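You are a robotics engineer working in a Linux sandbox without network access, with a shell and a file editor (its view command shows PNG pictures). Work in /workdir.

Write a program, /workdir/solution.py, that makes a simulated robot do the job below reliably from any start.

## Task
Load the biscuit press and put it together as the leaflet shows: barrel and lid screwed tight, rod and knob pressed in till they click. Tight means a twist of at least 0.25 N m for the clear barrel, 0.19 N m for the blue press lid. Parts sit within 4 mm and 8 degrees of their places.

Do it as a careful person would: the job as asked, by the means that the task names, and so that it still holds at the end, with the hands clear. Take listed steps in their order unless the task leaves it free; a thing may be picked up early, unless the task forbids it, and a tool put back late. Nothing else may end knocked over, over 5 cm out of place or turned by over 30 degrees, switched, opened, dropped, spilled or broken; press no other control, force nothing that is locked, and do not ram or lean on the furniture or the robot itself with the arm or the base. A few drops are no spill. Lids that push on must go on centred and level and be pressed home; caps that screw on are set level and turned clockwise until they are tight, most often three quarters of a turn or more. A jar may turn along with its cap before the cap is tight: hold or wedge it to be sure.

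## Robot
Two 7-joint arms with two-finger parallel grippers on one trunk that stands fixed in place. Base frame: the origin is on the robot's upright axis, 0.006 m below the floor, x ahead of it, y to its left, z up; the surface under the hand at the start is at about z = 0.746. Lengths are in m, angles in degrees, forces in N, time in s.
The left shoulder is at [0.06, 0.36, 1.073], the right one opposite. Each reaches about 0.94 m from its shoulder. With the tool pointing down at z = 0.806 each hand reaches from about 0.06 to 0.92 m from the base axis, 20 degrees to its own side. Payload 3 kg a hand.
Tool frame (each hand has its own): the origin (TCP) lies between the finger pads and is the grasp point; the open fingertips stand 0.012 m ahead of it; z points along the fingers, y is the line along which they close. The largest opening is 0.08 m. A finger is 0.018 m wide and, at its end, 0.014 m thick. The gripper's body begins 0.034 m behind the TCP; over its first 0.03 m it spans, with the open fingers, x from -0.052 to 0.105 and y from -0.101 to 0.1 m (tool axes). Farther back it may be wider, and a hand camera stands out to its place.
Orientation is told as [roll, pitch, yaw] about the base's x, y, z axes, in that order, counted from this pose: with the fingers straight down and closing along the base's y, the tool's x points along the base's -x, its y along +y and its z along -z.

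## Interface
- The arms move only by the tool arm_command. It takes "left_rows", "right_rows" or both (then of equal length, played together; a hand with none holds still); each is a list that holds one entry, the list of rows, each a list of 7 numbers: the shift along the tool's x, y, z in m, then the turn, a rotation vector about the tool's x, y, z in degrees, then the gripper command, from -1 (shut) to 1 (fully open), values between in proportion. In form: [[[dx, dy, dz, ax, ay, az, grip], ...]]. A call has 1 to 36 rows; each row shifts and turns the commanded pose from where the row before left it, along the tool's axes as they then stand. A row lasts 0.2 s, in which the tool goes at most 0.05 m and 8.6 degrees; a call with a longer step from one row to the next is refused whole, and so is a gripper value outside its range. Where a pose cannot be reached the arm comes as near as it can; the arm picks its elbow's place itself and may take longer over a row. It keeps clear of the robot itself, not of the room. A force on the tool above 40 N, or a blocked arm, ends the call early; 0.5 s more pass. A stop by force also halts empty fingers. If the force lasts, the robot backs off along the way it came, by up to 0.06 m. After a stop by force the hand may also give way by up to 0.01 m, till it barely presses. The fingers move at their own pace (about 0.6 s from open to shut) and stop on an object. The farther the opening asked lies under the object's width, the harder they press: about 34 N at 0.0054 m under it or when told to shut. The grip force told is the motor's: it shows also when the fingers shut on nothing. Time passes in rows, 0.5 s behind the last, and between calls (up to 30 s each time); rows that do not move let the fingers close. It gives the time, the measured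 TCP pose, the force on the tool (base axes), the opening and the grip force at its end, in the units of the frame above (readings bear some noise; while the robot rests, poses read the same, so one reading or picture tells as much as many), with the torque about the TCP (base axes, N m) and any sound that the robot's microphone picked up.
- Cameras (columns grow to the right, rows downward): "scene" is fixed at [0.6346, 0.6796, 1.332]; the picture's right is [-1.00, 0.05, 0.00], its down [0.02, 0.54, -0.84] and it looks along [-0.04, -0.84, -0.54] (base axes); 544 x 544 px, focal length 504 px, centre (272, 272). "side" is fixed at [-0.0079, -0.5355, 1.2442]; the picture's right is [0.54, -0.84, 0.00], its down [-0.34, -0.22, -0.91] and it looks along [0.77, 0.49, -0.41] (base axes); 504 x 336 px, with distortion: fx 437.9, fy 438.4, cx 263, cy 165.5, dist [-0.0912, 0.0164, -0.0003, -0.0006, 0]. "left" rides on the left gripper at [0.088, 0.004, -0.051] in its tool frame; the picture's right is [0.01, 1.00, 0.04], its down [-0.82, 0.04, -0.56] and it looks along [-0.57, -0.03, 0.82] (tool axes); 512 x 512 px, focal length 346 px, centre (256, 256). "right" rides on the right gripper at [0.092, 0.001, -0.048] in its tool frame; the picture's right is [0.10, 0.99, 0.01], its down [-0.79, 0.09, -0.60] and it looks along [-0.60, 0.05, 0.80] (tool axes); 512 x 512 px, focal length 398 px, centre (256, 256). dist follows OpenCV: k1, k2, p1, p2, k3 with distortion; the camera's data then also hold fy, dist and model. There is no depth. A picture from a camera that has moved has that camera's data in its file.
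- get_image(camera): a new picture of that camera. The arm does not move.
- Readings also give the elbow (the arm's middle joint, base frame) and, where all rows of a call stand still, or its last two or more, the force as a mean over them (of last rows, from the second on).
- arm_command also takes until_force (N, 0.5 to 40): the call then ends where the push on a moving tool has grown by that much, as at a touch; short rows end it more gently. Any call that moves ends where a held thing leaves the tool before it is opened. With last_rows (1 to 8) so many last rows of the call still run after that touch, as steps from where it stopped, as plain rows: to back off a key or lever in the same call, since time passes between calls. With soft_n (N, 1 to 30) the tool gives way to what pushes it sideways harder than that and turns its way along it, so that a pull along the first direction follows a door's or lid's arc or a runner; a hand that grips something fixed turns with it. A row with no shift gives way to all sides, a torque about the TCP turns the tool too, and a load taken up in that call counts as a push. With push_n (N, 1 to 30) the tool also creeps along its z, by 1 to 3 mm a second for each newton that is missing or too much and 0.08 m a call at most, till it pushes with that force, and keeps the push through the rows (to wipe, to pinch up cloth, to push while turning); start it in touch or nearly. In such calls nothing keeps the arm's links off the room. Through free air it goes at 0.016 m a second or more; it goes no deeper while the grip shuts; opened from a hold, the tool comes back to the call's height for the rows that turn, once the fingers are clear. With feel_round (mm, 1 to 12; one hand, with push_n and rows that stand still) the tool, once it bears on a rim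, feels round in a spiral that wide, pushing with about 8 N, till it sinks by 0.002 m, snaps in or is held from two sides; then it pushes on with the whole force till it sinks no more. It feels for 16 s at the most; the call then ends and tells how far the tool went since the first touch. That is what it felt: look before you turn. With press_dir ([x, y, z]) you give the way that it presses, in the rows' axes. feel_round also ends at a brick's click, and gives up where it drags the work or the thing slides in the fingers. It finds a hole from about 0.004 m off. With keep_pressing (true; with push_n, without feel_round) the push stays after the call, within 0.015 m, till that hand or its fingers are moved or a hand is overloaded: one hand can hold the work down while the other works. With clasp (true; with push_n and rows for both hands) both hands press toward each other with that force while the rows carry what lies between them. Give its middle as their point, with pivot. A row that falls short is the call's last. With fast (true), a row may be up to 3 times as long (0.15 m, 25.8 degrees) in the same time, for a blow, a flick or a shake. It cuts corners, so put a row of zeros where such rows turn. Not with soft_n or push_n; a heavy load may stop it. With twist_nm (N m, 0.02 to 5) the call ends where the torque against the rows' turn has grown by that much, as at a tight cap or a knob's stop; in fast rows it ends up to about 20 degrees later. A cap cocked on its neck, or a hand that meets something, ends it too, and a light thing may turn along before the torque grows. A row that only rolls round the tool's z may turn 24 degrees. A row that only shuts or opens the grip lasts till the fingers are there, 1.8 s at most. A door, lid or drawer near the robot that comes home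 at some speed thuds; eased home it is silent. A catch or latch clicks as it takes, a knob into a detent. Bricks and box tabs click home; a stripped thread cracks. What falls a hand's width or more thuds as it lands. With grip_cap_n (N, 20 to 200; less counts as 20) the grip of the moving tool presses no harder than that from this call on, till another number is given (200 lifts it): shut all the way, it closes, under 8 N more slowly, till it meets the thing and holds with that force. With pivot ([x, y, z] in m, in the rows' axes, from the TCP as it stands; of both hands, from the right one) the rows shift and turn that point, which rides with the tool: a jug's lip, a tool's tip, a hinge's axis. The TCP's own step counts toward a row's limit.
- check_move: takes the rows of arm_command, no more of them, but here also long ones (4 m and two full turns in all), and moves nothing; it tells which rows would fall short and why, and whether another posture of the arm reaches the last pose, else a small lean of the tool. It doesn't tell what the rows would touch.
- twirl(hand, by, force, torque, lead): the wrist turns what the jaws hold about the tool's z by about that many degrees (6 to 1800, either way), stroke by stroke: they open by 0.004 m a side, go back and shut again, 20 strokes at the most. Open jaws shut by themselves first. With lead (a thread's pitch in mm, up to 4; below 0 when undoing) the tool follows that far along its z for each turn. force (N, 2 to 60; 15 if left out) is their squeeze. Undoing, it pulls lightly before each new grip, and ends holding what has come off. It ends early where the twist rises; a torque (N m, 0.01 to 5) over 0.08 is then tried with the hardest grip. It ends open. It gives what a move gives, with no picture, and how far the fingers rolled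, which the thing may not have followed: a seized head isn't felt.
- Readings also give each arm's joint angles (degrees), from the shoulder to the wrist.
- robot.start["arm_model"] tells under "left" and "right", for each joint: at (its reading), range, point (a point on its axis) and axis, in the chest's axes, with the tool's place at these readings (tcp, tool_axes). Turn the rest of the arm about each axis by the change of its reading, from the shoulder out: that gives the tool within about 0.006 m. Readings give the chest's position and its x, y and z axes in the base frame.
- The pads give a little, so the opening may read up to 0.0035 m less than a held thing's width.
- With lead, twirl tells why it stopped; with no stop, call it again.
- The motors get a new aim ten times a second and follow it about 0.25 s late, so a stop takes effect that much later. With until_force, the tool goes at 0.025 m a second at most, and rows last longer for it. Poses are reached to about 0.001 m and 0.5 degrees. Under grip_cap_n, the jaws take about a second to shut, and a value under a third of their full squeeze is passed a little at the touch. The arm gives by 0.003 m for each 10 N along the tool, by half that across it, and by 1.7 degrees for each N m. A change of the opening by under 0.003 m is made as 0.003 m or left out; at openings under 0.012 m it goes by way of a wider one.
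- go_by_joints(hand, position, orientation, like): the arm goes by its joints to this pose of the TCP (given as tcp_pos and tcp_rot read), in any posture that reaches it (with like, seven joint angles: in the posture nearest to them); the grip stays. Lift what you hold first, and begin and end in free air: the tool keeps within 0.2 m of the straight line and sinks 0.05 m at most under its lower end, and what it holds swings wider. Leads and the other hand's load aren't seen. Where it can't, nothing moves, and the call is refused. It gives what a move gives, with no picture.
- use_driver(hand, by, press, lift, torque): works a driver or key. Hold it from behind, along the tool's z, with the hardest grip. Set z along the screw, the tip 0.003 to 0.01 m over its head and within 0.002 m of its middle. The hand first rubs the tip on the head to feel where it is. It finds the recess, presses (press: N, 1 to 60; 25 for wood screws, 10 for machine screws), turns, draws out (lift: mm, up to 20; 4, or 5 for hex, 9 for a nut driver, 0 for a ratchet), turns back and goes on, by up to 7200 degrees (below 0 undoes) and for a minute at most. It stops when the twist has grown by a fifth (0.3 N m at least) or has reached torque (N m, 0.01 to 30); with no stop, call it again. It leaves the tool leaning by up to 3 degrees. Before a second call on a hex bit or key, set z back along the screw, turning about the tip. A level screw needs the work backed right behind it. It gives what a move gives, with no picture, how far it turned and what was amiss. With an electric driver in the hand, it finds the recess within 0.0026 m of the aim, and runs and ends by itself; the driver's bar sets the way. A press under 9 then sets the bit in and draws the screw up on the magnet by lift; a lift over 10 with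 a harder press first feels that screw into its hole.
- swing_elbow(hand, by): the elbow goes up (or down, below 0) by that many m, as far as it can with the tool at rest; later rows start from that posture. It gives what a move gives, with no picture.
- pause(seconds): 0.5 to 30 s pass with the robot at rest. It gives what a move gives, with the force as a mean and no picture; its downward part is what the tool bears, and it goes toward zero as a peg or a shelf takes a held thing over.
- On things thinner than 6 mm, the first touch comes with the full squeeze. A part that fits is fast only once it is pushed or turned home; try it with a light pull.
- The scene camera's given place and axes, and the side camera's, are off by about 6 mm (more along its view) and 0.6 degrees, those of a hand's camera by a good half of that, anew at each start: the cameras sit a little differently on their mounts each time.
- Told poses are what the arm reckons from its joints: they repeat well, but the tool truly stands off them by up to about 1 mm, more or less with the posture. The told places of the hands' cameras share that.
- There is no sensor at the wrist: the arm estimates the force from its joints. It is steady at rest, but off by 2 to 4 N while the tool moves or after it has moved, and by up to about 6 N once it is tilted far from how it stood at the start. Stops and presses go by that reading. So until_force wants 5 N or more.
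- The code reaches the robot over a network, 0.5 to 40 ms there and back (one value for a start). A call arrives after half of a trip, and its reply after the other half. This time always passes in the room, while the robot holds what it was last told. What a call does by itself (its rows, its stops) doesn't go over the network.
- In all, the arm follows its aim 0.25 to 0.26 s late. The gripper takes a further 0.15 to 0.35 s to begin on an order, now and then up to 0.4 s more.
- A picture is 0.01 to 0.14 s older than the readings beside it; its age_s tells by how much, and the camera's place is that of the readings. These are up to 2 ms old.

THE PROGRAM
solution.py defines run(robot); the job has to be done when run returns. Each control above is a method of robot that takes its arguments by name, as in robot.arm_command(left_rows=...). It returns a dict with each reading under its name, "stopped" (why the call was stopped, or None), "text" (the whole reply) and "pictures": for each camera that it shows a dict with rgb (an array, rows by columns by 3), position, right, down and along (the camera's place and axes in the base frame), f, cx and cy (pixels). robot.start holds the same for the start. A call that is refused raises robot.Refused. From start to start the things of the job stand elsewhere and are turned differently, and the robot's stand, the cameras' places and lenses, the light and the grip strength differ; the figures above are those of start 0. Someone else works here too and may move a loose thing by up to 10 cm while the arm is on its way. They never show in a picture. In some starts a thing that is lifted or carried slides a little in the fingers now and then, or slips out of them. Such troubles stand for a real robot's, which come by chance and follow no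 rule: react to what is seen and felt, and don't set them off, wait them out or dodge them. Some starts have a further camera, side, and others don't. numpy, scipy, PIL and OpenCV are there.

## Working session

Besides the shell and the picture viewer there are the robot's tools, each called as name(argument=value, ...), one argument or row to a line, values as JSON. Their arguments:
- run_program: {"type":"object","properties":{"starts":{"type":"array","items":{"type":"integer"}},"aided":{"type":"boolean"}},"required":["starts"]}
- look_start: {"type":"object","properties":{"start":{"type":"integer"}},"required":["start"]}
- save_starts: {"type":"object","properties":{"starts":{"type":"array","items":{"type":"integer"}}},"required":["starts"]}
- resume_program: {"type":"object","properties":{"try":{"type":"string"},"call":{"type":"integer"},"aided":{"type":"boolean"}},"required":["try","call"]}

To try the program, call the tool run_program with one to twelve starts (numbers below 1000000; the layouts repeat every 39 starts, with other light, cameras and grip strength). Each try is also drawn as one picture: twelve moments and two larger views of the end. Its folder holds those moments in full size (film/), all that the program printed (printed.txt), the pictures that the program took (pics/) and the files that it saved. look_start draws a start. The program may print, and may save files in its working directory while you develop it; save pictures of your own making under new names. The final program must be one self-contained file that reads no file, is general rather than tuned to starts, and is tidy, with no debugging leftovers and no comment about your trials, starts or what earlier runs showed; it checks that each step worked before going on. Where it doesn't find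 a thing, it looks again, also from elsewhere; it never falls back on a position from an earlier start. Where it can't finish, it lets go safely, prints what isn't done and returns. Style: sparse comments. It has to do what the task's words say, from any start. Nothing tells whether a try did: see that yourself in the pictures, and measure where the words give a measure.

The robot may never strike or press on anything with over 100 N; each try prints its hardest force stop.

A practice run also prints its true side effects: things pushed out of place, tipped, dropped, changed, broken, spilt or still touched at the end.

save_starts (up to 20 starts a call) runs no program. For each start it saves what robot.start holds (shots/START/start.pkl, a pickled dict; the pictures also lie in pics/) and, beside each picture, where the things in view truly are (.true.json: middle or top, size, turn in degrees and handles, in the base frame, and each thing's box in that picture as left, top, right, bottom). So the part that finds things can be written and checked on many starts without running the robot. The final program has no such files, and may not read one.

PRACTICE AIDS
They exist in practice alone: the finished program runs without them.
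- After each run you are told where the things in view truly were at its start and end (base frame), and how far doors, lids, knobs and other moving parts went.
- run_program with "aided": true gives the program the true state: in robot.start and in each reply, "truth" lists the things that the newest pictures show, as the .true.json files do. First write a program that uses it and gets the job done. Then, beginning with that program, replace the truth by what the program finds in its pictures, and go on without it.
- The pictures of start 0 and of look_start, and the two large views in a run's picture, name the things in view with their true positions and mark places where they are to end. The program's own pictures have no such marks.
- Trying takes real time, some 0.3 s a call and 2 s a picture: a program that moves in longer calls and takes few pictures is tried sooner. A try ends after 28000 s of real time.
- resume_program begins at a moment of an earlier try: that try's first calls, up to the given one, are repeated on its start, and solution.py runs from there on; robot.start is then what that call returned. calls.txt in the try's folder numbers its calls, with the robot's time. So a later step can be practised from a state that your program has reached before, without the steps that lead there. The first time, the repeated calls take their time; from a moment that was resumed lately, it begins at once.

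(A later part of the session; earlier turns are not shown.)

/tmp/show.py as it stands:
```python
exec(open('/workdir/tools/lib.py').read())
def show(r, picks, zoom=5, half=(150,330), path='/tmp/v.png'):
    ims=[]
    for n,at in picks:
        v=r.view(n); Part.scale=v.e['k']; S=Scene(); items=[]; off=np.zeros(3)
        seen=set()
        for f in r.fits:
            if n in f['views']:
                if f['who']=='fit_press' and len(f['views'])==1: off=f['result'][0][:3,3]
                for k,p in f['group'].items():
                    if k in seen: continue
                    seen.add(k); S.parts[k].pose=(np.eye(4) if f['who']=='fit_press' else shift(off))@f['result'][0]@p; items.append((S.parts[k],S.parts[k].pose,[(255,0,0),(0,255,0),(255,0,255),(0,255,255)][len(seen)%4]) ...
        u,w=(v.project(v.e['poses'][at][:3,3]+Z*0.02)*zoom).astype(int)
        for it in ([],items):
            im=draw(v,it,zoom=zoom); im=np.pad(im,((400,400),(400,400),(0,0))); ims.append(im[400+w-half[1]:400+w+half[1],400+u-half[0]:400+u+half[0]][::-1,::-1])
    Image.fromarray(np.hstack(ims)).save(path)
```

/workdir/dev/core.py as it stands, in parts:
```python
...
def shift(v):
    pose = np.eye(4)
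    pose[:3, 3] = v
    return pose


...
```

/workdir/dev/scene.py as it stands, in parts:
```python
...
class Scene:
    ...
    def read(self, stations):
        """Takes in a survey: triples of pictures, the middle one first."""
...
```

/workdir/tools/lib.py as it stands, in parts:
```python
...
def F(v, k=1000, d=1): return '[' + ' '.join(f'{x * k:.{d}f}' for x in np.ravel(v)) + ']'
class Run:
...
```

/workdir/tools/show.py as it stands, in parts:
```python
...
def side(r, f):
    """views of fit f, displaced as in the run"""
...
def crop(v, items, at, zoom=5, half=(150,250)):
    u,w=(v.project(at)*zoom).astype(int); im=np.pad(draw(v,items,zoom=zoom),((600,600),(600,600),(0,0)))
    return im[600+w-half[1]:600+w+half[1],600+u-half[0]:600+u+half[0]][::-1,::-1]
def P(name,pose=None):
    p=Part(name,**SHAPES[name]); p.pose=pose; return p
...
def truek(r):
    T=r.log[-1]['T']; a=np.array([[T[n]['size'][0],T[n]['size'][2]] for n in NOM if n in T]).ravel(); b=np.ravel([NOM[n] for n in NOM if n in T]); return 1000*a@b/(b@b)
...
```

```bash
cd /workdir && sed -n 290,545p dev/task.py; cat dev/main.py dev/dbg.py
```

```text
            tool = np.linalg.inv(arm.load[part])
            return shift([*top_of(mate)[:2], self.summit() + part.length / 2]) @ turn(Z * (yaw + 90 - heading(tool[:3, 1]))) @ tool

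        # The hand keeps out of the watcher's way; the handle goes crosswise to the hand that will steady the rod.
        bearings = watcher.sign * np.array([35, 72, 110])
        hand = np.concatenate([corners(*box) for box in body_boxes(arm)])
        options = [(500 * (hand @ entry(yaw)[:3, :3].T @ circle(bearings).T).max() + 5 * bool(part.bar) * abs((yaw + 90) % 180 - 90),
                    arm, [raised(entry(yaw), 0.03)]) for yaw in YAWS]
        yaw = heading(self.plan.go(options, arm.width)[1][0][:3, 1]) - 90
        self.sight(arm, mate, self.side_views(watcher, top_of(mate), bearings))
        for height in (0.008, 0.004):
            arm.trim(raised(entry(yaw), height), step=0.008)
        self.sink(arm, entry(yaw))
        self.release(arm, 0.01)
        part.pose = shift([*mate.centre[:2], self.seat(part, True)]) @ turn(Z * heading(part.pose[:3, 0]))
        arm.nudge(Z * (max(self.summit(), top_of(part)[2]) + 0.05 - arm.pose[2, 3]), step=0.015)
        arm.jaws(OPEN)
        self.check(part, [self.view(arm)] if name == "disc" else self.side_views(watcher, part.centre, bearings[::-1]))
        self.press.append(part)

    def sink(self, arm, entry):
        """Lowers the held part from the entry pose as far as the fingers can go, feeling for the way in."""
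        part, = arm.load
        depth = self.summit() + part.length / 2 - self.seat(part, True)
        if part.name in ("disc", "dough", "piston"):
            depth = min(depth, lowest(finger_boxes(0), entry) - self.summit() - (0.004 if part.name == "dough" else 0.001))
        elif part.name == "collar":
            depth = entry[2, 3] + 0.028 - self.summit()
        slack = 0.0018 if part.name in ("barrel", "lid") else 0.004
        hops = sorted(square(3, 0.0009), key=np.linalg.norm)[:37 if part.name == "barrel" else 21]
        for hop in hops:
            goal = shift(hop - Z * depth) @ entry
            arm.trim(raised(goal, max(0, arm.pose[2, 3] - goal[2, 3] - 0.0015)))
            if part.name == "rod" and not self.enters_hub(arm, raised(goal, depth - 0.005)):
                arm.nudge(Z * 0.009)
            elif arm.lower(goal) or arm.pose[2, 3] < goal[2, 3] + slack:
                return
            else:
                arm.nudge(Z * 0.005)
        arm.trim(raised(entry, 0.03))
        raise Trouble(f"the {part.name} does not go in")

    def enters_hub(self, arm, goal):
        """The piston yields on the soft dough, so only the camera tells whether the rod pushes it down."""
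        piston = self.parts["piston"]
        arm.lower(goal)
        view = self.side_view(arm.other, self.view(arm.other))
        return fit([piston], [view], [0.001, 0.001, 0.005, 0, 0, 0, 0], cover=arm.load).motion[2, 3] > -0.002

    def check(self, part, views):
        nominal = part.pose
        pose, score = self.refined(part, views)
        part.pose = nominal if part.name in ("disc", "barrel", "dough") else pose

    def look_over_press(self, arm):
        top = max(self.press, key=lambda part: top_of(part)[2])
        self.locate_press(arm, self.circle_round(arm, top, tool_pose(top.centre, -30 * arm.sign)))

    # Work for two hands

    def roles(self):
        """The arm that works on the press, and the one that holds it."""
        self.withdraw()
        arm = max(self.arms, key=lambda one: one.sign * self.press[0].centre[1])
        return arm, arm.other

    def hold_poses(self, holder, point, yaw, tilt):
        tool = pads_at(point, yaw * holder.sign, tilt)
        return [backed(tool, 0.09), backed(tool, 0.04), tool]

    @contextlib.contextmanager
    def steadied(self, holder, part, height, width, yaws=SIDEWAYS, tilts=(88,), back=0):
        """Holds the press from the side at that height."""
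        opening = min(OPEN, mm(width) + 0.04)
        options = [(0.7 * abs(yaw - yaws[0]) + 3 * abs(tilt - tilts[0]), holder,
                    self.hold_poses(holder, [*part.centre[:2], height], yaw, tilt)) for yaw in yaws for tilt in tilts]
        poses = self.plan.go(options, opening, self.press, alone=True)[1]
        before = part.centre
        self.locate_press(holder, [self.view(holder)])
        start, near, tool = shift(part.centre - before) @ poses
        holder.move(near, step=0.02)
        self.reach(holder, backed(tool, back), start)
        try:
            for _ in range(3):
                if self.grip(holder, part, width):
                    break
                holder.jaws(opening)
                holder.nudge(Z * 0.0015)
            else:
                raise Trouble(f"the {part.name} could not be held")
            yield
        finally:
            holder.aim = holder.pose
            holder.jaws(opening)
            holder.move(backed(holder.aim, 0.09), step=0.02)

    @contextlib.contextmanager
    def enclosed(self, arm, part, yaws, tilt, span):
        """Has the open fingers round a part of the press, midway in a stroke."""
        opening = 2 * part.radius + 0.02
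        options = []
        for yaw in yaws:
            tool = pads_at(top_of(part) - Z * mm(FITTINGS[part.name].depth), yaw * arm.sign, tilt)
            above = raised(tool, max(0.035, self.summit() - tool[2, 3] - 0.015))
            options.append((abs(yaw - yaws[0]), arm, [above, *[turn(Z * span * share, part.centre) @ tool for share in (0, 0.5, -0.5)]]))
        above, middle = self.plan.go(options, opening, self.press)[1][:2]
        self.reach(arm, middle, above)
        try:
            yield middle
        finally:
            arm.load, arm.aim = {}, arm.pose
            arm.jaws(opening)
            arm.nudge(Z * (above[2, 3] - middle[2, 3]), step=0.02)

    def screw(self, arm, part, middle, span, turned=0, holder=None):
        """Turns the part clockwise, stroke by stroke: until it is tight against the holder, or without one until it is nearly home."""
        def at(angle, depth=0):
            return turn(Z * angle, part.centre) @ raised(middle, -depth - sunk)

        def twist():
            return abs(holder.reading("torque")[2] - slack)

        sunk = 0
        for _ in range(18):
            arm.jaws(2 * part.radius + 0.02)
            angle = (middle[:3, :3] @ between(middle, arm.pose)[1])[2]
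            arm.aim = arm.pose
            arm.move(*[at(a) for a in np.linspace(angle, span / 2, int(abs(span / 2 - angle) / 8) + 2)[1:]])
            slack = holder and holder.reading("torque")[2]
            if not self.grip(arm, part):
                raise Trouble(f"the fingers missed the {part.name}")
            arm.move(at(span / 2, 0.003))
            level, angle, bound = arm.pose[2, 3], span / 2, False
            while angle > 8 - span / 2 and not bound:
                pace = 8 if turned < 500 else 3
                if arm.move(*[at(a, 0.003 + PITCH * (span / 2 - a) / 360) for a in np.arange(angle - pace, -span / 2 - 1, -pace)], twist_nm=0.5):
                    break
                bound = not holder
                for step in range(12 * bool(holder)):
                    arm.move(turn(Z * -1.5, part.centre) @ arm.aim)
                    if twist() > TIGHT:
                        return sunk + level - arm.pose[2, 3]
                    if step > 3 and twist() < 0.2:
                        break
                angle = (middle[:3, :3] @ between(middle, arm.pose)[1])[2]
            sunk += level - arm.pose[2, 3]
            turned += span
            arm.nudge(Z * (arm.pose[2, 3] - arm.aim[2, 3]))
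            if not holder and (bound or turned >= 720 and sunk > 0.004):
                return sunk
        raise Trouble(f"the {part.name} does not get tight")

    def tighten_barrel(self):
        foot, barrel = self.parts["foot"], self.parts["barrel"]
        arm, holder = self.roles()
        self.look_over_press(arm)
        # The foot is too low to be held on the table, so the press is lifted for the last turn.
        options = [(500 * lift + 0.7 * abs(yaw - 90), holder, self.hold_poses(holder, foot.centre + Z * lift, yaw, 88))
                   for lift in (0.055, 0.08, 0.11, 0.15, 0.2) for yaw in SIDEWAYS]
        lift = self.plan.rank(options, OPEN, self.press, alone=True)[0][1][-1][2, 3] - foot.centre[2] + 0.005
        with self.enclosed(arm, barrel, (-90, -75, -105), 0, 120) as middle:
            barrel.pose = raised(barrel.pose, -self.screw(arm, barrel, middle, 120))
            middle[2, 3] = arm.pose[2, 3]
            arm.load = {part: np.linalg.solve(arm.pose, part.pose) for part in self.press}
            try:
                arm.move(raised(arm.pose, 0.01), raised(middle, lift), step=0.02)
                arm.load = {}
                with self.steadied(holder, foot, foot.centre[2], 57):
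                    self.screw(arm, barrel, arm.pose, 80, 720, holder)
            finally:
                arm.trim(raised(arm.pose, middle[2, 3] - arm.pose[2, 3] + 0.006), step=0.02)
                arm.nudge(-Z * 0.012, step=0.002, until_force=5)
                for part in self.press:
                    part.pose = shift([*part.centre[:2], self.seat(part)])

    def tighten_lid(self):
        barrel, lid = self.parts["barrel"], self.parts["lid"]
        arm, holder = self.roles()
        self.look_over_press(arm)
        with self.enclosed(arm, lid, (68, 80, 56, 92), LID_TILT, 80) as middle:
            with self.steadied(holder, barrel, self.scene.table + mm(105) - 0.02, 46, (100, 90, 110, 120), (88, 83)):
                self.screw(arm, lid, middle, 80, 0, holder)
        lid.pose[2, 3] = self.seat(lid)

    def click(self, name, held, height, width, **hold):
        """Presses a part home with shut fingertips, while the other hand takes the load off the dough."""
        part = self.parts[name]
        arm, holder = self.roles()
        clicks = self.rig.clicks
        with self.steadied(holder, self.parts[held], self.scene.table + height, width, **hold):
            # Turned askew to the holder, the hand passes beside the holder's camera.
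            tools = [tool_pose(top_of(part) + Z * 0.022, heading(-holder.pose[:3, 2]) + askew) for askew in (42, -42)]
            above = self.plan.go([(0, arm, [raised(tool, 0.03), tool]) for tool in tools], 0, self.press, alone=True)[1][1]
            arm.trim(above, step=0.015)
            arm.trim(raised(above, -0.02), step=0.002, until_force=6)
            for _ in range(14):
                arm.nudge(-Z * 0.002, step=0.001)
                if self.rig.clicks > clicks or abs(arm.reading("force")[2]) > 33:
                    break
            arm.move(raised(above, 0.04), step=0.015)
        if self.rig.clicks == clicks:
            raise Trouble(f"the {name} did not click")
        part.pose[2, 3] = self.seat(part)

    # The job

    def stand_foot(self):
        foot = self.parts["foot"]
        self.touch_table(next(self.scene.free_spots((0.5, 0))))
        arm = self.take(foot)
        self.set_down(arm, (0.5, 0))
        for each in (arm, arm.other):
            self.calibrate(each)
        self.press.append(foot)

    def free_hands(self):
        for arm in self.arms:
            if arm.load and arm.gripping:
                with contextlib.suppress(Trouble):
                    self.set_down(arm)
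            if not arm.gripping:
                arm.load = {}
        with contextlib.suppress(Trouble):
            self.withdraw()

    def withdraw(self):
        upper, lower = sorted(self.arms, key=lambda one: -one.pose[2, 3])
        with contextlib.suppress(Cramped):
            self.plan.park(upper)
        self.plan.park(lower)
        self.plan.park(upper)

    def steps(self):
        return [
            ("look over the table", self.survey),
            ("stand the foot", self.stand_foot),
            ("lay in the star disc", lambda: self.add("disc")),
            ("set in the barrel", lambda: self.add("barrel")),
            ("screw the barrel tight", self.tighten_barrel),
            ("load the dough", lambda: self.add("dough")),
            ("put in the piston", lambda: self.add("piston")),
            ("set in the rod", lambda: self.add("rod")),
            ("click the rod home", lambda: self.click("rod", "piston", mm(115) + 0.011, 20)),
            ("set on the lid", lambda: self.add("lid")),
            ("screw the lid tight", self.tighten_lid),
            ("slip on the collar", lambda: self.add("collar")),
            ("slip on the handle", lambda: self.add("handle")),
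            ("set on the knob", lambda: self.add("knob")),
            ("click the knob home", lambda: self.click("knob", "rod", mm(161.5), 12, tilts=(92,), back=0.002)),
        ]


def run(robot):
    job = Job(robot)
    steps = job.steps()
    failures = 0
    while steps and failures < 2:
        name, step = steps[0]
        try:
            if failures:
                job.survey(aside=0.02 * (failures % 3 - 1))
            step()
            steps, failures = steps[1:], 0
        except (Trouble, robot.Refused) as trouble:
            print(f"Could not {name}: {trouble}")
            failures += 1
            job.free_hands()
    job.free_hands()
    if steps:
        print("Not done:", ", ".join(name for name, _ in steps))


import pickle, traceback, time, os, json
T = {}; TRIALS = []; LOG = []; FITS = []; STATES = {}; N = [0]; OUT = open('trace.txt', 'w')
def say(*a): print(*a, file=OUT, flush=True)
def _f(v, k=1000, d=1): return '[' + ' '.join(f'{x * k:.{d}f}' for x in np.ravel(v)) + ']'
class Spy:
    def __init__(s, robot): s.r = robot; s.start = s.take(robot.start); s.Refused = robot.Refused
    def take(s, r):
        for t in r.get('truth', []):
            n = t['name'].split()[-1] if t['name'] != 'chilled dough log' else 'dough'; t['call'] = N[0]; T[n] = t
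        return r
    def get_image(s, **a): N[0] += 1; return s.take(s.r.get_image(**a))
    def go_by_joints(s, **a): N[0] += 1; say('  . go_by_joints', a); return s.take(s.r.go_by_joints(**a))
    def arm_command(s, **a):
        N[0] += 1; l = s.take(s.r.arm_command(**a)); h = 'left' if 'left_rows' in a else 'right'; o = 'right' if h == 'left' else 'left'
        ex = {k[:40]: str(v)[:(30 if 'changed by as much' in str(v) else 75 if k == 'stopped' else 160)] for k, v in l.items() if not k.startswith(('stops so far', 'stopped in', 'left_', 'right_', 'chest', 'truth', 'pictures', 'text', 'left joints', 'right joints', 'arm_model')) and k != 't' and v is not None}
        who = [f.name for f in traceback.extract_stack() if f.name not in ('follow', 'move', 'command', 'arm_command', 'w', '<lambda>', '__enter__', '__exit__')][-2:]
        if who[-1] == 'view': return l
        say('  .', N[0], '/'.join(who), h[0], len(a[h + '_rows'][0]), round(l['t']), _f(l[h + '_tcp_pos']), _f(l[h + '_tcp_rot'], 1, 0), 'F', _f(l[h + '_force'], 1, 0), 'Tz', l[h + '_torque'][2], l[o + '_torque'][2], 'w %.1f' % (1e3 * l[h + '_gripper_width']), l[h + '_finger_force'], ('!! %s' % ex) if ex else '', _f(l[h + '_joint angles'], 1, 0) if 'reach,' in str(ex) else '')
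        return l
_view = Arm.view
def view(a):
    v = _view(a); v.n = N[0]; v.side = a.side
    LOG.append(dict(n=N[0], side=a.side, tool=v.tool, width=v.width, error=a.mount_error.copy(), k=Part.scale, table=JOB.scene.table, load={p.name: g for p, g in a.load.items()},
                    poses={p.name: p.pose.copy() for p in JOB.scene.placed()}, press=[p.name for p in JOB.press], T={n: t for n, t in T.items() if n in SHAPES}))
    return v
Arm.view = view
_fit = fit
def fit(group, views, freedom, *a, **k):
    r = _fit(group, views, freedom, *a, **k); who = [f.name for f in traceback.extract_stack() if f.name[0] != '<'][-2]; p = group[-1]; c = (r.motion @ p.pose)[:3, 3]; A = k.get('axes', np.eye(3))
    if not views or who in ('spot', 'ranked', 'sightings', 'read'): return r
    FITS.append(dict(who=who, group={q.name: q.pose.copy() for q in group}, views=[v.n for v in views], freedom=freedom, cover={q.name: q.pose.copy() for q in k.get('cover', ())}, result=tuple(r)))
    t = T.get(p.name)
    if who == 'fit_press' and len(views) == 1 and 'axes' in k: say('   side', views[0].n, _f((c - p.centre) @ A), '%.2f' % r.score); return r
    say('  fit', who, p.name, [v.n for v in views][-3:], 'moved', _f((c - p.centre) @ A), 'rot %.1f' % sum(between(np.eye(4), r.motion)[1] @ A), ('err %s%s tilt %s' % (_f((c - t['centre']) @ A), '' if t['call'] >= views[0].n else '(old)', t.get('tilt'))) if t else '', 'grow %.1f%%' % (100 * r.growth) if r.growth else '', *(['mount', _f(r.mount[:3]), _f(r.mount[3:], 1, 2)] if who == 'calibrate' else []), 'score %.2f' % r.score)
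    return r
def snapshot(name):
    S = JOB.scene
    STATES[N[0]] = dict(name=name, k=Part.scale, table=S.table, clutter=S.clutter, bare=S.bare, press=[p.name for p in S.press], clicks=JOB.rig.clicks,
        parts={n: (None if p.pose is None else p.pose.copy(), p.stand) for n, p in S.parts.items()}, reply={k: v for k, v in JOB.rig.reply.items() if k not in ('pictures', 'truth')},
        arms=[dict(aim=a.aim.copy(), opening=a.opening, mount_error=a.mount_error.copy(), mount_slack=a.mount_slack, eye=a.eye, pitch=a.pitch, load={p.name: g for p, g in a.load.items()}) for a in JOB.arms])
def restore(job, st):
    S = job.scene; Part.scale, S.table, S.clutter, S.bare = st['k'], st['table'], st['clutter'], st['bare']; S.press[:] = [S.parts[n] for n in st['press']]
    for n, (pose, stand) in st['parts'].items(): S.parts[n].pose, S.parts[n].stand = pose, stand
    for a, d in zip(job.arms, st['arms']): a.__dict__.update(d); a.load = {S.parts[n]: g for n, g in d['load'].items()}
def wrap(cls, name):
    f = getattr(cls, name)
    def w(s, *a, **k):
        say(' >', name, N[0], *[getattr(x, 'name', None) or getattr(x, 'side', None) or (x if isinstance(x, str) else '') for x in a])
        try: return f(s, *a, **k)
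        except Trouble as e: say(' <', name, N[0], 'TROUBLE', e); raise
    setattr(cls, name, w)
for _n in 'survey pick set_down screw'.split(): wrap(Job, _n)
_init = Job.__init__; _steps = Job.steps
def init(s, r):
    global JOB; JOB = s; _init(s, r)
def steps(s):
    def one(name, step):
        def w():
            snapshot(name); say('STEP', N[0], name)
            try: step()
            except Exception as e:
                snapshot(name); say('FAILED', N[0], name, repr(e)[:200], [f.name for f in traceback.extract_tb(e.__traceback__) if f.name not in ('w', '<lambda>', '__enter__')]); raise
        return name, w
    out = [one(*x) for x in _steps(s)]
    if s.rig.reply['t'] > 1:
        d, n = open('/workdir/resume.txt').read().split()[:2]; N[0] = int(n); st = pickle.load(open(f'/workdir/runs/{d}/log.pkl', 'rb'))[2][N[0]]; restore(s, st)
        out = out[[x[0] for x in out].index(st['name']):]
        if 'recover' in open('/workdir/resume.txt').read(): s.free_hands(); s.survey()
    return out
Job.__init__ = init; Job.steps = steps
_run = run
def run(robot):
    try:
        _run(Spy(robot))
        if T: JOB.rig.robot.get_image(camera='scene')
    except Exception: say('CRASH', traceback.format_exc()); print('CRASH')
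    say('END t %.0f k %.4f table %.4f cpu %.0f' % (JOB.rig.reply['t'], Part.scale, JOB.scene.table or 0, time.process_time()))
    if 'foot' in T: say('SEAT', *[f"{n} {_f(np.array(T[n]['centre']) - [*T['foot']['centre'][:2], JOB.seat(p)], d=0)}{T[n].get('tilt') or ''}" for n, p in JOB.parts.items() if n in T and p in JOB.press])
    pickle.dump((LOG, FITS, STATES, {k: v for k, v in robot.start.items() if k != 'truth'}), open('log.pkl', 'wb'))
```

```bash
cd /workdir && cat tools/lib.py tools/show.py tools/tr.sh tools/ed.py; ls tools runs | tr '\n' ' '
```

```text
import os; os.environ['OMP_NUM_THREADS']='1'
import pickle, json, glob, sys, time
from PIL import Image
for _m in 'core parts view find scene plan task main'.split():
    exec(compile(open(f'/workdir/dev/{_m}.py').read(), f'/workdir/dev/{_m}.py', 'exec'))
np.set_printoptions(precision=4, suppress=True, linewidth=160)
def F(v, k=1000, d=1): return '[' + ' '.join(f'{x * k:.{d}f}' for x in np.ravel(v)) + ']'
class Run:
    def __init__(s, name):
        s.dir = glob.glob(f'/workdir/runs/{name}')[0]
        s.log, s.fits = pickle.load(open(s.dir + '/log.pkl', 'rb'))[:2]
        files = [f for f in sorted(glob.glob(s.dir + '/pics/*.png'), key=lambda f: int(os.path.basename(f).split('_')[0])) if not os.path.basename(f).startswith('000')]
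        s.byn = {e['n']: e for e in s.log}
        files = [f for f in files if 'scene' not in f]
        for e, f in zip(s.log, files if s.log[0]['n'] < 10 else files[len(files) - len(s.log):]): e['file'] = f
        s.errors = {}
    def view(s, n, error=None):
        e = s.byn[n]; p = json.load(open(e['file'][:-4] + '.json')); p['rgb'] = np.array(Image.open(e['file']).convert('RGB'))
        if error is None: error = s.errors.setdefault((e['side'], e['error'].tobytes()), e['error'].copy())
        v = View(p, e['tool'], e['width'], error); v.n = n; v.side = e['side']; v.e = e
        return v
    def stations(s, first=0, count=12):
        vs = [s.view(e['n']) for e in s.log[first:first + 3 * count]]
        return [(vs[i + 1], vs[i], vs[i + 2]) for i in range(0, len(vs), 3)]
def draw(view, items, cover=(), zoom=2):
    im = cv2.resize(view.image.astype(np.uint8), None, fx=zoom, fy=zoom, interpolation=cv2.INTER_CUBIC)
    for part, pose, col in items:
        for u, v in view.project(edges(part, pose, view, 1.5, cover)[0]):
            if abs(u) < 2000 and abs(v) < 2000: cv2.circle(im, (int(round((u + .5) * zoom - .5)), int(round((v + .5) * zoom - .5))), 1 if zoom > 1 else 0, col, -1)
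    return im
def cloudmap(scene, path, px=1000):
    im = np.full((int(1.0 * px), int(1.5 * px), 3), 255, np.uint8)
    def uv(p): return int((0.75 - p[1]) * px), int((1.15 - p[0]) * px)
    if len(scene.bare):
        for c in scene.CELLS[scene.bare]: cv2.circle(im, uv(c), 4, (235, 235, 220), -1)
    cl = scene.clutter[np.argsort(scene.clutter[:, 2])]
    cols = cv2.applyColorMap(np.uint8(np.clip(cl[:, 2] / 0.1, 0, 1) * 255)[:, None], cv2.COLORMAP_JET)[:, 0, ::-1]
    for p, c in zip(cl, cols): cv2.circle(im, uv(p), 2, tuple(map(int, c)), -1)
    for part in scene.placed():
        for p in part.surface(): cv2.circle(im, uv(p), 1, (0, 0, 0), -1)
        cv2.putText(im, part.name, uv(part.centre), 0, 0.45, (200, 0, 200), 1)
    Image.fromarray(im).save(path)
exec(open('/workdir/tools/lib.py').read())
def side(r, f):
    """views of fit f, displaced as in the run"""
    vs=[]
    for n in f['views']:
        v=r.view(n); Part.scale=v.e['k']
        for g in r.fits:
            if g['who']=='fit_press' and g['views']==[n] and g['freedom'][0]==0: v.displace(-g['result'][0][:3,3])
        vs.append(v)
    return vs
def crop(v, items, at, zoom=5, half=(150,250)):
    u,w=(v.project(at)*zoom).astype(int); im=np.pad(draw(v,items,zoom=zoom),((600,600),(600,600),(0,0)))
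    return im[600+w-half[1]:600+w+half[1],600+u-half[0]:600+u+half[0]][::-1,::-1]
def P(name,pose=None):
    p=Part(name,**SHAPES[name]); p.pose=pose; return p
cv2.setNumThreads(1)
NOM=dict(foot=(58,25),dough=(39,80),handle=(84,16),barrel=(48,100),rod=(12,92),lid=(58,26),piston=(40.5,28))
def truek(r):
    T=r.log[-1]['T']; a=np.array([[T[n]['size'][0],T[n]['size'][2]] for n in NOM if n in T]).ravel(); b=np.ravel([NOM[n] for n in NOM if n in T]); return 1000*a@b/(b@b)
class Fake:
    def __init__(s,start): s.start=start
def job_at(r,call):
    L=pickle.load(open(r.dir+'/log.pkl','rb')); st=L[2][call]; job=Job(Fake(L[3])); job.rig.reply=st['reply']
    S = job.scene; Part.scale, S.table, S.clutter, S.bare = st['k'], st['table'], st['clutter'], st['bare']; S.press[:] = [S.parts[n] for n in st['press']]
    for n, (pose, stand) in st['parts'].items(): S.parts[n].pose, S.parts[n].stand = pose, stand
    for a, d in zip(job.arms, st['arms']): a.__dict__.update(d); a.load = {S.parts[n]: g for n, g in d['load'].items()}
    return job
#!/bin/bash
# tr.sh RUN FROM [TO]: trace between two patterns
sed -n "/$2/,/${3:-^END}/p" /workdir/runs/$1/trace.txt | grep -v "circle_round\|park/travel" | sed "s/'stopped': 'stopped in //; s/; the commanded.*//; s/ hand)//" | cut -c1-${W:-175}

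def sub(p, old, new, cnt=1):
    p='/workdir/dev/'+p+'.py'; s=open(p).read(); assert old in s, (p, old[:60]); open(p,'w').write(s.replace(old,new,cnt))
def span(p, a, b, new):
    p='/workdir/dev/'+p+'.py'; s=open(p).read(); i=s.index(a); j=s.index(b,i) if b else len(s); open(p,'w').write(s[:i]+new+s[j:])
runs: 003_start0 004_start0 006_start16 007_start16 008_start16 009_start16 010_start16 011_start16 012_start16 013_start16 013_start55 013_start94 014_start16 015_start16 015_start55 016_start16 017_start16 018_start16 019_start0 019_start1 019_start2 019_start3 019_start4 019_start5 020_start16 021_start16 022_start16 023_start16 024_start16 025_start16 026_start117 026_start118 026_start119 026_start120 026_start121 026_start122 026_start123 026_start124 026_start125 026_start126 026_start127 026_start128 027_start129 027_start130 027_start131 027_start132 027_start133 027_start134 027_start135 027_start136 028_start121 028_start124 028_start133 029_start13 029_start16 029_start2 029_start20 029_start26 029_start36 029_start5 029_start6 030_start133 031_start121 031_start124 031_start137 031_start138 032_start121 032_start138 032_start139 032_start140 033_start138 033_start139 033_start140 033_start141 034_start138 034_start139 034_start142 034_start143  tools: build.sh ed.py lib.py mock.py mockall.sh mont.py rect.py show.py tab.py tr.sh 
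```

```bash
cd /workdir && for s in 138 139 142 143; do echo == $s; grep -E "^(STEP|FAILED|END|SEAT|CRASH)" runs/034_start$s/trace.txt | cut -c1-170; done; W=150 tools/tr.sh 034_start142 "STEP.*star disc" "STEP.*barrel" | tail -32
```

```text
== 138
STEP 0 look over the table
STEP 109 stand the foot
STEP 168 lay in the star disc
STEP 199 set in the barrel
STEP 257 screw the barrel tight
STEP 330 load the dough
STEP 372 put in the piston
STEP 413 set in the rod
STEP 455 click the rod home
STEP 474 set on the lid
STEP 555 screw the lid tight
FAILED 683 screw the lid tight Trouble('the lid does not get tight') ['tighten_lid', 'screw']
STEP 793 screw the lid tight
FAILED 919 screw the lid tight Trouble('the lid does not get tight') ['tighten_lid', 'screw']
END t 1406 k 0.9609 table 0.7345 cpu 120
SEAT foot [0 0 -1] disc [1 0 -0] barrel [0 0 -1]180 dough [-1 1 -0] piston [0 0 -0] rod [0 0 -2] lid [0 0 -1]
== 139
STEP 0 look over the table
STEP 109 stand the foot
FAILED 166 stand the foot Trouble('the foot is not where it was put') ['stand_foot', 'calibrate']
STEP 275 stand the foot
STEP 334 lay in the star disc
STEP 365 set in the barrel
FAILED 404 set in the barrel Trouble('the barrel is not to be seen in the fingers') ['add', 'sight']
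STEP 520 set in the barrel
FAILED 531 set in the barrel Trouble('the fingers missed the barrel') ['add', 'take', 'pick']
END t 653 k 0.9884 table 0.7486 cpu 146
SEAT foot [0 0 -1] disc [0 0 -1]
== 142
STEP 0 look over the table
STEP 109 stand the foot
STEP 168 lay in the star disc
STEP 199 set in the barrel
FAILED 432 set in the barrel Trouble('the barrel does not go in') ['add', 'sink']
STEP 548 set in the barrel
FAILED 548 set in the barrel Cramped('there is no room to take the barrel') ['add', 'take', 'pick', 'choose_grasp']
END t 595 k 0.9289 table 0.7430 cpu 82
SEAT foot [0 0 -1] disc [-2 2 7]41
== 143
STEP 0 look over the table
STEP 109 stand the foot
STEP 168 lay in the star disc
STEP 199 set in the barrel
FAILED 428 set in the barrel Trouble('the barrel does not go in') ['add', 'sink']
STEP 544 set in the barrel
FAILED 550 set in the barrel Trouble('the barrel is not where it was seen') ['add', 'take', 'pick', 'locate']
END t 626 k 0.9351 table 0.7358 cpu 81
SEAT foot [0 0 -1] disc [-2 1 5]26
STEP 168 lay in the star disc
 > pick 169 disc 
  . 170 go/travel l 12 206 [546.0 406.7 879.7] [-0 0 -30] F [-1 -3 2] Tz -0.01 0.15 w 79.7 0.0  
  fit locate disc [172, 175] moved [0.7 -0.5 0.3] rot 0.0 err [-0.1 0.1 0.5] tilt 0 grow -0.1% score 0.86
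  . 176 go/travel l 3 211 [546.3 404.9 799.0] [-0 -0 60] F [-0 -2 1] Tz -0.04 0.11 w 58.9 0.0  
  . 177 reach/trim l 4 213 [545.8 405.2 780.0] [-0 0 60] F [-2 -1 2] Tz -0.03 0.09 w 58.9 0.1  
  . 178 grip/jaws l 1 214 [545.8 405.3 779.9] [-0 0 60] F [-2 -0 2] Tz -0.02 0.09 w 43.0 25.2  
  . 179 pick/nudge l 3 216 [546.0 405.5 810.0] [-0 0 60] F [0 -0 -1] Tz -0.14 0.09 w 43.0 24.8  
  . 180 go/travel l 36 224 [493.5 -1.2 803.8] [-0 0 -75] F [-1 -0 2] Tz -0.19 -0.03 w 43.0 25.4  
  . 181 go/travel r 22 229 [588.1 -67.2 830.8] [-0 -42 145] F [-0 1 0] Tz 0.22 -0.02 w 79.7 0.1  
  . 184 go/travel r 6 232 [530.2 -108.1 832.0] [0 -42 108] F [-3 2 2] Tz 0.15 -0.06 w 79.7 0.1  
  . 187 go/travel r 6 234 [455.2 -108.0 832.1] [-0 -42 70] F [-3 4 2] Tz 0.04 -0.15 w 79.7 0.0  
  fit fit_press foot [183, 186, 189] moved [-0.2 -0.2 0.0] rot 0.0 err [0.0 -0.8 0.7] tilt 0  score 0.73
   side 183 [0.0 -0.1 -0.6] 0.69
   side 186 [0.0 -0.0 -0.6] 0.71
   side 189 [-0.0 -0.0 -0.6] 0.67
  fit refined foot [183, 186, 189] moved [0.0 -0.0 0.0] rot 0.0 err [0.1 -0.9 0.7] tilt 0  score 0.73
  fit sight disc [183, 186, 189] moved [0.0 -0.3 0.2] rot -0.8 err [-5.5 2.4 0.6] tilt 0  score 0.79
  . 190 add/trim l 3 237 [491.3 3.3 783.3] [-0 5 -75] F [-0 -0 1] Tz 0.02 0.02 w 43.0 25.7  
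  . 191 add/trim l 1 238 [491.4 3.2 780.4] [-0 5 -75] F [-1 -0 2] Tz -0.03 0.02 w 43.0 25.0  
  . 192 sink/trim l 1 239 [491.5 3.3 780.1] [-1 5 -75] F [-1 -0 1] Tz -0.05 0.03 w 43.0 25.4  
  . 193 lower/trim l 1 239 [490.4 3.6 780.3] [-0 5 -75] F [-2 0 1] Tz 0.02 0.03 w 43.0 25.0  
  . 194 release/jaws l 1 240 [490.4 3.6 780.4] [-0 5 -75] F [-2 0 2] Tz 0.03 0.03 w 57.1 0.0  
  . 195 release/nudge l 1 241 [490.7 3.3 790.1] [-0 5 -75] F [-2 -1 0] Tz -0.03 0.02 w 57.1 0.1  
  . 196 add/nudge l 2 242 [490.8 3.1 816.4] [-0 5 -75] F [0 0 -1] Tz -0.02 0.03 w 57.1 0.0  
  . 197 add/jaws l 1 243 [490.8 3.1 816.4] [-0 5 -75] F [0 0 -1] Tz -0.01 0.03 w 79.9 0.0  
  fit refined disc [199] moved [0.4 0.1 0.1] rot 0.0 err [0.4 -6.3 -3.5] tilt 42  score 0.25
STEP 199 set in the barrel
```

```bash
cd /workdir && cat > /tmp/a.py <<'E'
exec(open('/workdir/tools/show.py').read())
rows=[]
for s in (142,143):
    r=Run(f'034_start{s}'); print('true k',truek(r), r.log[-1]['k'])
    f=[f for f in r.fits if f['who']=='sight'][0]; vs=side(r,f)
    pose=f['result'][0]@f['group']['disc']; t=shift(np.array(vs[-1].e['T']['disc']['centre']))
    print(F(pose[:3,3]),F(t[:3,3]),F(pose[:3,2],1,3))
    rows.append(np.hstack([crop(v,[(P('disc'),pose,(255,0,0)),(P('disc'),t,(0,255,0))],t[:3,3]-Z*0.01,4,(240,200)) for v in vs]))
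Image.fromarray(np.vstack(rows)).save('/tmp/a.png')
E
python3 /tmp/a.py; W=150 tools/tr.sh 034_start143 "STEP.*star disc" "STEP.*barrel" | grep -E "sight|lower|refined"
```

```text
true k 0.9283181235346821 0.9288745604088301
[497.7 -5.7 795.4] [494.0 -1.0 796.0] [-0.021 0.071 0.997]
true k 0.9338118920774922 0.9351343150512765
[396.7 39.0 788.7] [394.0 40.0 788.0] [-0.019 0.071 0.997]
  fit refined foot [183, 186, 189] moved [-0.0 0.1 -0.0] rot 0.0 err [-0.5 -0.4 1.5] tilt 0  score 0.67
  fit sight disc [183, 186, 189] moved [-0.1 0.0 -0.1] rot -0.2 err [-1.7 2.3 -0.7] tilt 1  score 0.82
  . 193 lower/trim l 1 241 [390.9 40.0 773.4] [0 4 -75] F [-0 0 0] Tz 0.12 0.26 w 42.7 28.0  
  fit refined disc [199] moved [0.1 -0.4 0.2] rot 0.0 err [4.7 -3.3 -3.9] tilt 30  score 0.44
```

View /tmp/a.png

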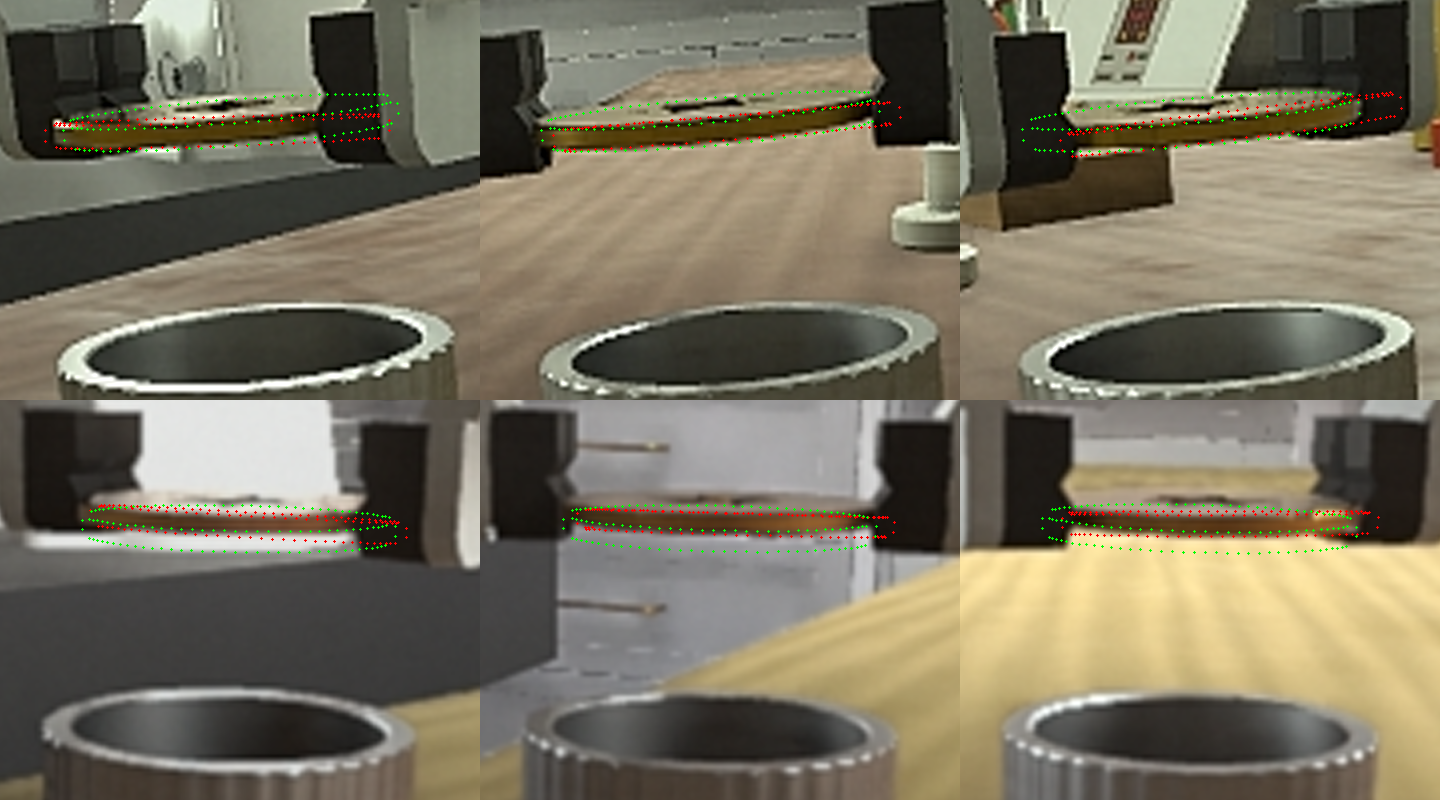

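```bash
cd /workdir && W=140 tools/tr.sh 034_start138 "STEP 555" "FAILED 683" | grep -v "screw/nudge\|screw/jaws" | cut -c3- | sed -n '8,22p;40,70p'; W=140 tools/tr.sh 034_start138 "STEP 257" "STEP 330" | cut -c3- | tail -22
```

```text
. 569 tighten_lid/steadied r 3 828 [462.9 -37.7 816.7] [2 88 -98] F [3 -2 0] Tz -0.04 -0.4 w 79.8 0.0  
. 570 reach/trim r 9 830 [469.2 2.4 815.4] [2 88 -98] F [4 -1 0] Tz 0.04 -0.35 w 79.8 0.0  
. 571 grip/jaws r 1 832 [469.1 2.3 815.5] [4 88 -96] F [3 -1 1] Tz 0.04 -0.33 w 45.0 28.8  
 screw 571 left lid    right
. 573 tighten_lid/screw l 6 835 [466.8 13.7 856.0] [-0 43 108] F [1 -1 1] Tz -0.1 0.04 w 73.6 0.1  
. 574 grip/jaws l 1 836 [468.1 14.1 856.3] [-0 43 108] F [5 -1 2] Tz -0.15 0.12 w 54.1 29.0  
. 575 tighten_lid/screw l 1 837 [468.3 14.1 856.2] [-0 43 108] F [5 -1 9] Tz -0.13 0.06 w 54.1 29.4  
. 576 tighten_lid/screw l 10 840 [475.2 11.2 855.3] [0 43 28] F [-1 -0 11] Tz -0.15 -0.28 w 53.8 28.2  
. 579 tighten_lid/screw l 11 844 [467.0 13.8 855.4] [-0 43 108] F [3 -2 2] Tz -0.24 0.03 w 73.6 0.1  
. 580 grip/jaws l 1 846 [468.0 14.3 855.6] [0 43 108] F [4 -0 1] Tz -0.1 -0.02 w 54.6 28.8  
. 581 tighten_lid/screw l 1 846 [468.0 14.5 855.6] [0 43 108] F [5 -0 8] Tz -0.11 -0.03 w 54.6 28.7  
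. 582 tighten_lid/screw l 10 849 [475.4 11.1 854.7] [1 43 29] F [-1 0 11] Tz -0.23 -0.13 w 54.6 29.4  
. 585 tighten_lid/screw l 11 854 [466.7 13.0 853.9] [-0 43 108] F [2 -1 1] Tz -0.18 0.0 w 73.6 0.1  
. 586 grip/jaws l 1 855 [467.5 13.4 854.2] [-0 43 108] F [4 1 1] Tz -0.23 -0.02 w 55.1 29.2  
. 587 tighten_lid/screw l 1 856 [467.4 13.5 854.1] [-0 43 108] F [5 1 9] Tz -0.22 -0.03 w 55.1 29.5  
. 615 tighten_lid/screw l 11 902 [468.8 12.8 851.2] [-0 43 108] F [2 -2 2] Tz -0.1 -0.11 w 73.6 0.0  
. 616 grip/jaws l 1 904 [469.1 12.9 851.2] [-0 43 108] F [2 -1 2] Tz -0.05 -0.13 w 54.6 29.0  
. 617 tighten_lid/screw l 1 905 [469.1 12.9 851.1] [-0 43 108] F [2 -1 11] Tz -0.07 -0.1 w 54.6 28.7  
. 618 tighten_lid/screw l 26 910 [476.1 10.4 850.8] [0 43 31] F [-6 1 13] Tz -0.08 -0.1 w 54.6 28.7  
. 621 tighten_lid/screw l 10 916 [469.3 12.9 850.8] [-1 43 108] F [2 -0 1] Tz -0.16 0.0 w 73.6 0.0  
. 622 grip/jaws l 1 917 [469.2 13.1 851.1] [-1 43 107] F [3 -1 2] Tz -0.22 0.0 w 55.1 29.0  
. 623 tighten_lid/screw l 1 918 [469.2 13.1 851.1] [-1 43 107] F [2 -0 11] Tz -0.25 0.0 w 55.1 28.7  
. 624 tighten_lid/screw l 26 924 [476.9 10.5 851.1] [0 43 30] F [-6 4 12] Tz -0.04 -0.11 w 55.1 29.1  
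. 627 tighten_lid/screw l 10 929 [470.6 13.0 852.0] [-0 43 108] F [3 -1 3] Tz -0.23 0.14 w 73.1 0.1  
. 628 grip/jaws l 1 930 [470.3 12.0 851.7] [-0 43 108] F [2 -1 2] Tz -0.22 0.06 w 53.6 29.4  
. 629 tighten_lid/screw l 1 931 [470.4 12.0 851.6] [-0 43 108] F [1 -0 11] Tz -0.21 0.08 w 53.6 28.7  
. 630 tighten_lid/screw l 26 937 [476.7 8.9 851.9] [0 43 30] F [-6 4 14] Tz -0.18 -0.25 w 53.6 28.8  
. 633 tighten_lid/screw l 10 942 [470.3 12.8 852.6] [-1 43 108] F [2 -2 1] Tz -0.21 0.03 w 73.6 0.0  
. 634 grip/jaws l 1 944 [470.1 12.9 852.5] [-1 43 108] F [3 -2 1] Tz -0.28 0.02 w 55.1 29.0  
. 635 tighten_lid/screw l 1 945 [470.0 13.0 852.5] [-1 43 108] F [2 -1 10] Tz -0.27 0.02 w 55.1 28.8  
. 636 tighten_lid/screw l 26 951 [476.9 10.4 852.6] [0 43 30] F [-8 3 13] Tz -0.27 -0.15 w 55.1 29.1  
. 639 tighten_lid/screw l 10 957 [471.2 13.6 853.7] [-0 43 108] F [2 -1 1] Tz -0.08 -0.05 w 73.1 0.1  
. 640 grip/jaws l 1 958 [470.7 12.4 853.7] [-0 43 108] F [2 -1 1] Tz -0.19 -0.01 w 54.1 28.6  
. 641 tighten_lid/screw l 1 959 [470.7 12.3 853.5] [-0 43 108] F [2 -0 10] Tz -0.21 -0.12 w 54.1 29.1  
. 642 tighten_lid/screw l 26 965 [477.1 9.0 853.2] [0 43 31] F [-10 3 13] Tz 0.11 -0.3 w 53.8 28.0  
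. 645 tighten_lid/screw l 10 971 [472.1 13.4 853.3] [-0 43 108] F [2 -1 1] Tz -0.24 -0.05 w 73.6 0.1  
. 646 grip/jaws l 1 972 [472.3 13.2 854.4] [-0 43 108] F [-0 -1 2] Tz -0.36 0.05 w 55.1 28.9  
. 647 tighten_lid/screw l 1 973 [472.2 13.1 854.3] [-0 43 108] F [-2 -1 10] Tz -0.31 -0.01 w 55.1 29.0  
. 648 tighten_lid/screw l 26 981 [477.9 9.7 854.3] [0 43 30] F [-11 2 14] Tz -0.13 -0.32 w 55.1 29.1  
. 651 tighten_lid/screw l 10 987 [473.6 13.0 853.5] [-1 44 108] F [2 -2 2] Tz -0.06 -0.01 w 73.1 0.0  
. 652 grip/jaws l 1 989 [472.4 12.7 854.5] [-1 43 108] F [-2 -2 3] Tz -0.12 -0.25 w 54.1 29.3  
. 653 tighten_lid/screw l 1 990 [472.4 12.6 854.4] [-1 43 107] F [-3 -1 11] Tz -0.09 -0.21 w 54.1 29.0  
. 654 tighten_lid/screw l 26 995 [478.4 9.3 853.6] [0 43 30] F [-13 1 16] Tz 0.03 -0.44 w 53.6 27.5  
. 657 tighten_lid/screw l 10 1001 [473.4 14.6 853.6] [-1 43 107] F [1 -1 2] Tz -0.11 0.05 w 73.6 0.1  
. 658 grip/jaws l 1 1003 [473.1 13.4 854.5] [-1 43 108] F [-2 -1 1] Tz -0.16 -0.08 w 55.1 28.6  
. 659 tighten_lid/screw l 1 1004 [472.9 13.3 854.4] [-1 43 107] F [-3 -1 10] Tz -0.14 -0.08 w 55.1 28.0  
. 311 grip/jaws r 1 440 [470.0 6.6 903.4] [1 88 -89] F [5 -2 -0] Tz 0.09 -0.01 w 55.4 28.7  
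 screw 311 left barrel    right
. 312 screw/jaws l 1 442 [471.4 7.6 994.2] [-0 0 -90] F [-1 1 2] Tz 0.03 0.17 w 65.5 0.1  
. 313 tighten_barrel/screw l 6 444 [472.8 9.0 995.4] [-0 0 -50] F [0 -0 1] Tz -0.02 0.18 w 65.5 0.0  
. 314 grip/jaws l 1 445 [472.5 8.9 995.5] [-0 0 -50] F [-1 -0 2] Tz -0.16 0.25 w 46.0 28.6  
. 315 tighten_barrel/screw l 1 446 [472.3 8.5 994.4] [-0 0 -50] F [-1 0 6] Tz 0.01 0.2 w 46.0 29.6  
. 316 tighten_barrel/screw l 26 448 [472.7 8.8 994.5] [-0 -0 -62] F [-2 2 1] Tz -0.3 0.37 w 46.0 29.3 !! {row 5 (left: the torque grew by 
. 317 tighten_barrel/screw l 1 449 [472.8 8.8 994.2] [-0 -0 -63] F [-0 1 1] Tz 0.11 -0.22 w 46.0 29.5  
. 318 tighten_barrel/screw l 1 450 [472.9 8.9 994.4] [-0 -0 -64] F [-1 1 2] Tz 0.19 -0.37 w 46.0 28.7  
. 319 tighten_barrel/screw l 1 450 [472.8 9.2 994.0] [-0 -0 -66] F [-1 2 1] Tz 0.17 -0.37 w 46.0 28.9  
. 320 tighten_barrel/screw l 1 451 [472.9 9.1 993.8] [0 0 -68] F [-2 3 1] Tz 0.1 -0.16 w 46.0 28.9  
. 321 tighten_barrel/screw l 1 452 [472.1 8.7 994.1] [0 0 -70] F [0 3 1] Tz -0.14 0.09 w 46.0 29.1  
. 322 tighten_barrel/screw l 20 453 [471.9 7.8 993.2] [-0 0 -75] F [-0 -1 2] Tz -0.44 0.37 w 45.5 27.6 !! {row 4 (left: the torque grew by
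. 323 tighten_barrel/screw l 1 454 [472.0 7.7 993.6] [-0 0 -76] F [0 -1 2] Tz 0.04 -0.1 w 45.5 27.8  
. 324 tighten_barrel/screw l 1 455 [472.2 7.5 993.1] [-0 0 -77] F [-1 -0 1] Tz 0.37 -0.52 w 45.5 27.8  
. 325 steadied/jaws r 1 456 [471.2 4.7 902.3] [-10 88 -102] F [2 0 1] Tz -0.22 -0.04 w 79.8 0.0  
. 326 tighten_barrel/steadied r 5 458 [466.8 -85.7 904.8] [-9 88 -101] F [2 0 1] Tz -0.23 -0.05 w 79.8 0.0  
. 327 tighten_barrel/trim l 8 460 [471.4 7.8 845.8] [-0 0 -78] F [-1 1 1] Tz -0.03 -0.1 w 45.5 28.0  
. 328 tighten_barrel/nudge l 6 462 [472.0 7.9 837.7] [-0 0 -78] F [-1 1 1] Tz 0.04 -0.09 w 45.5 27.6 !! {row 6 (left: '} 
. 329 enclosed/jaws l 1 464 [471.8 8.0 836.8] [-0 0 -78] F [-1 1 2] Tz 0.04 -0.1 w 65.5 0.0  
. 330 enclosed/nudge l 2 465 [472.1 8.4 874.7] [-0 0 -78] F [0 1 0] Tz 0.02 -0.05 w 65.5 0.0  
EP 330 load the dough
```

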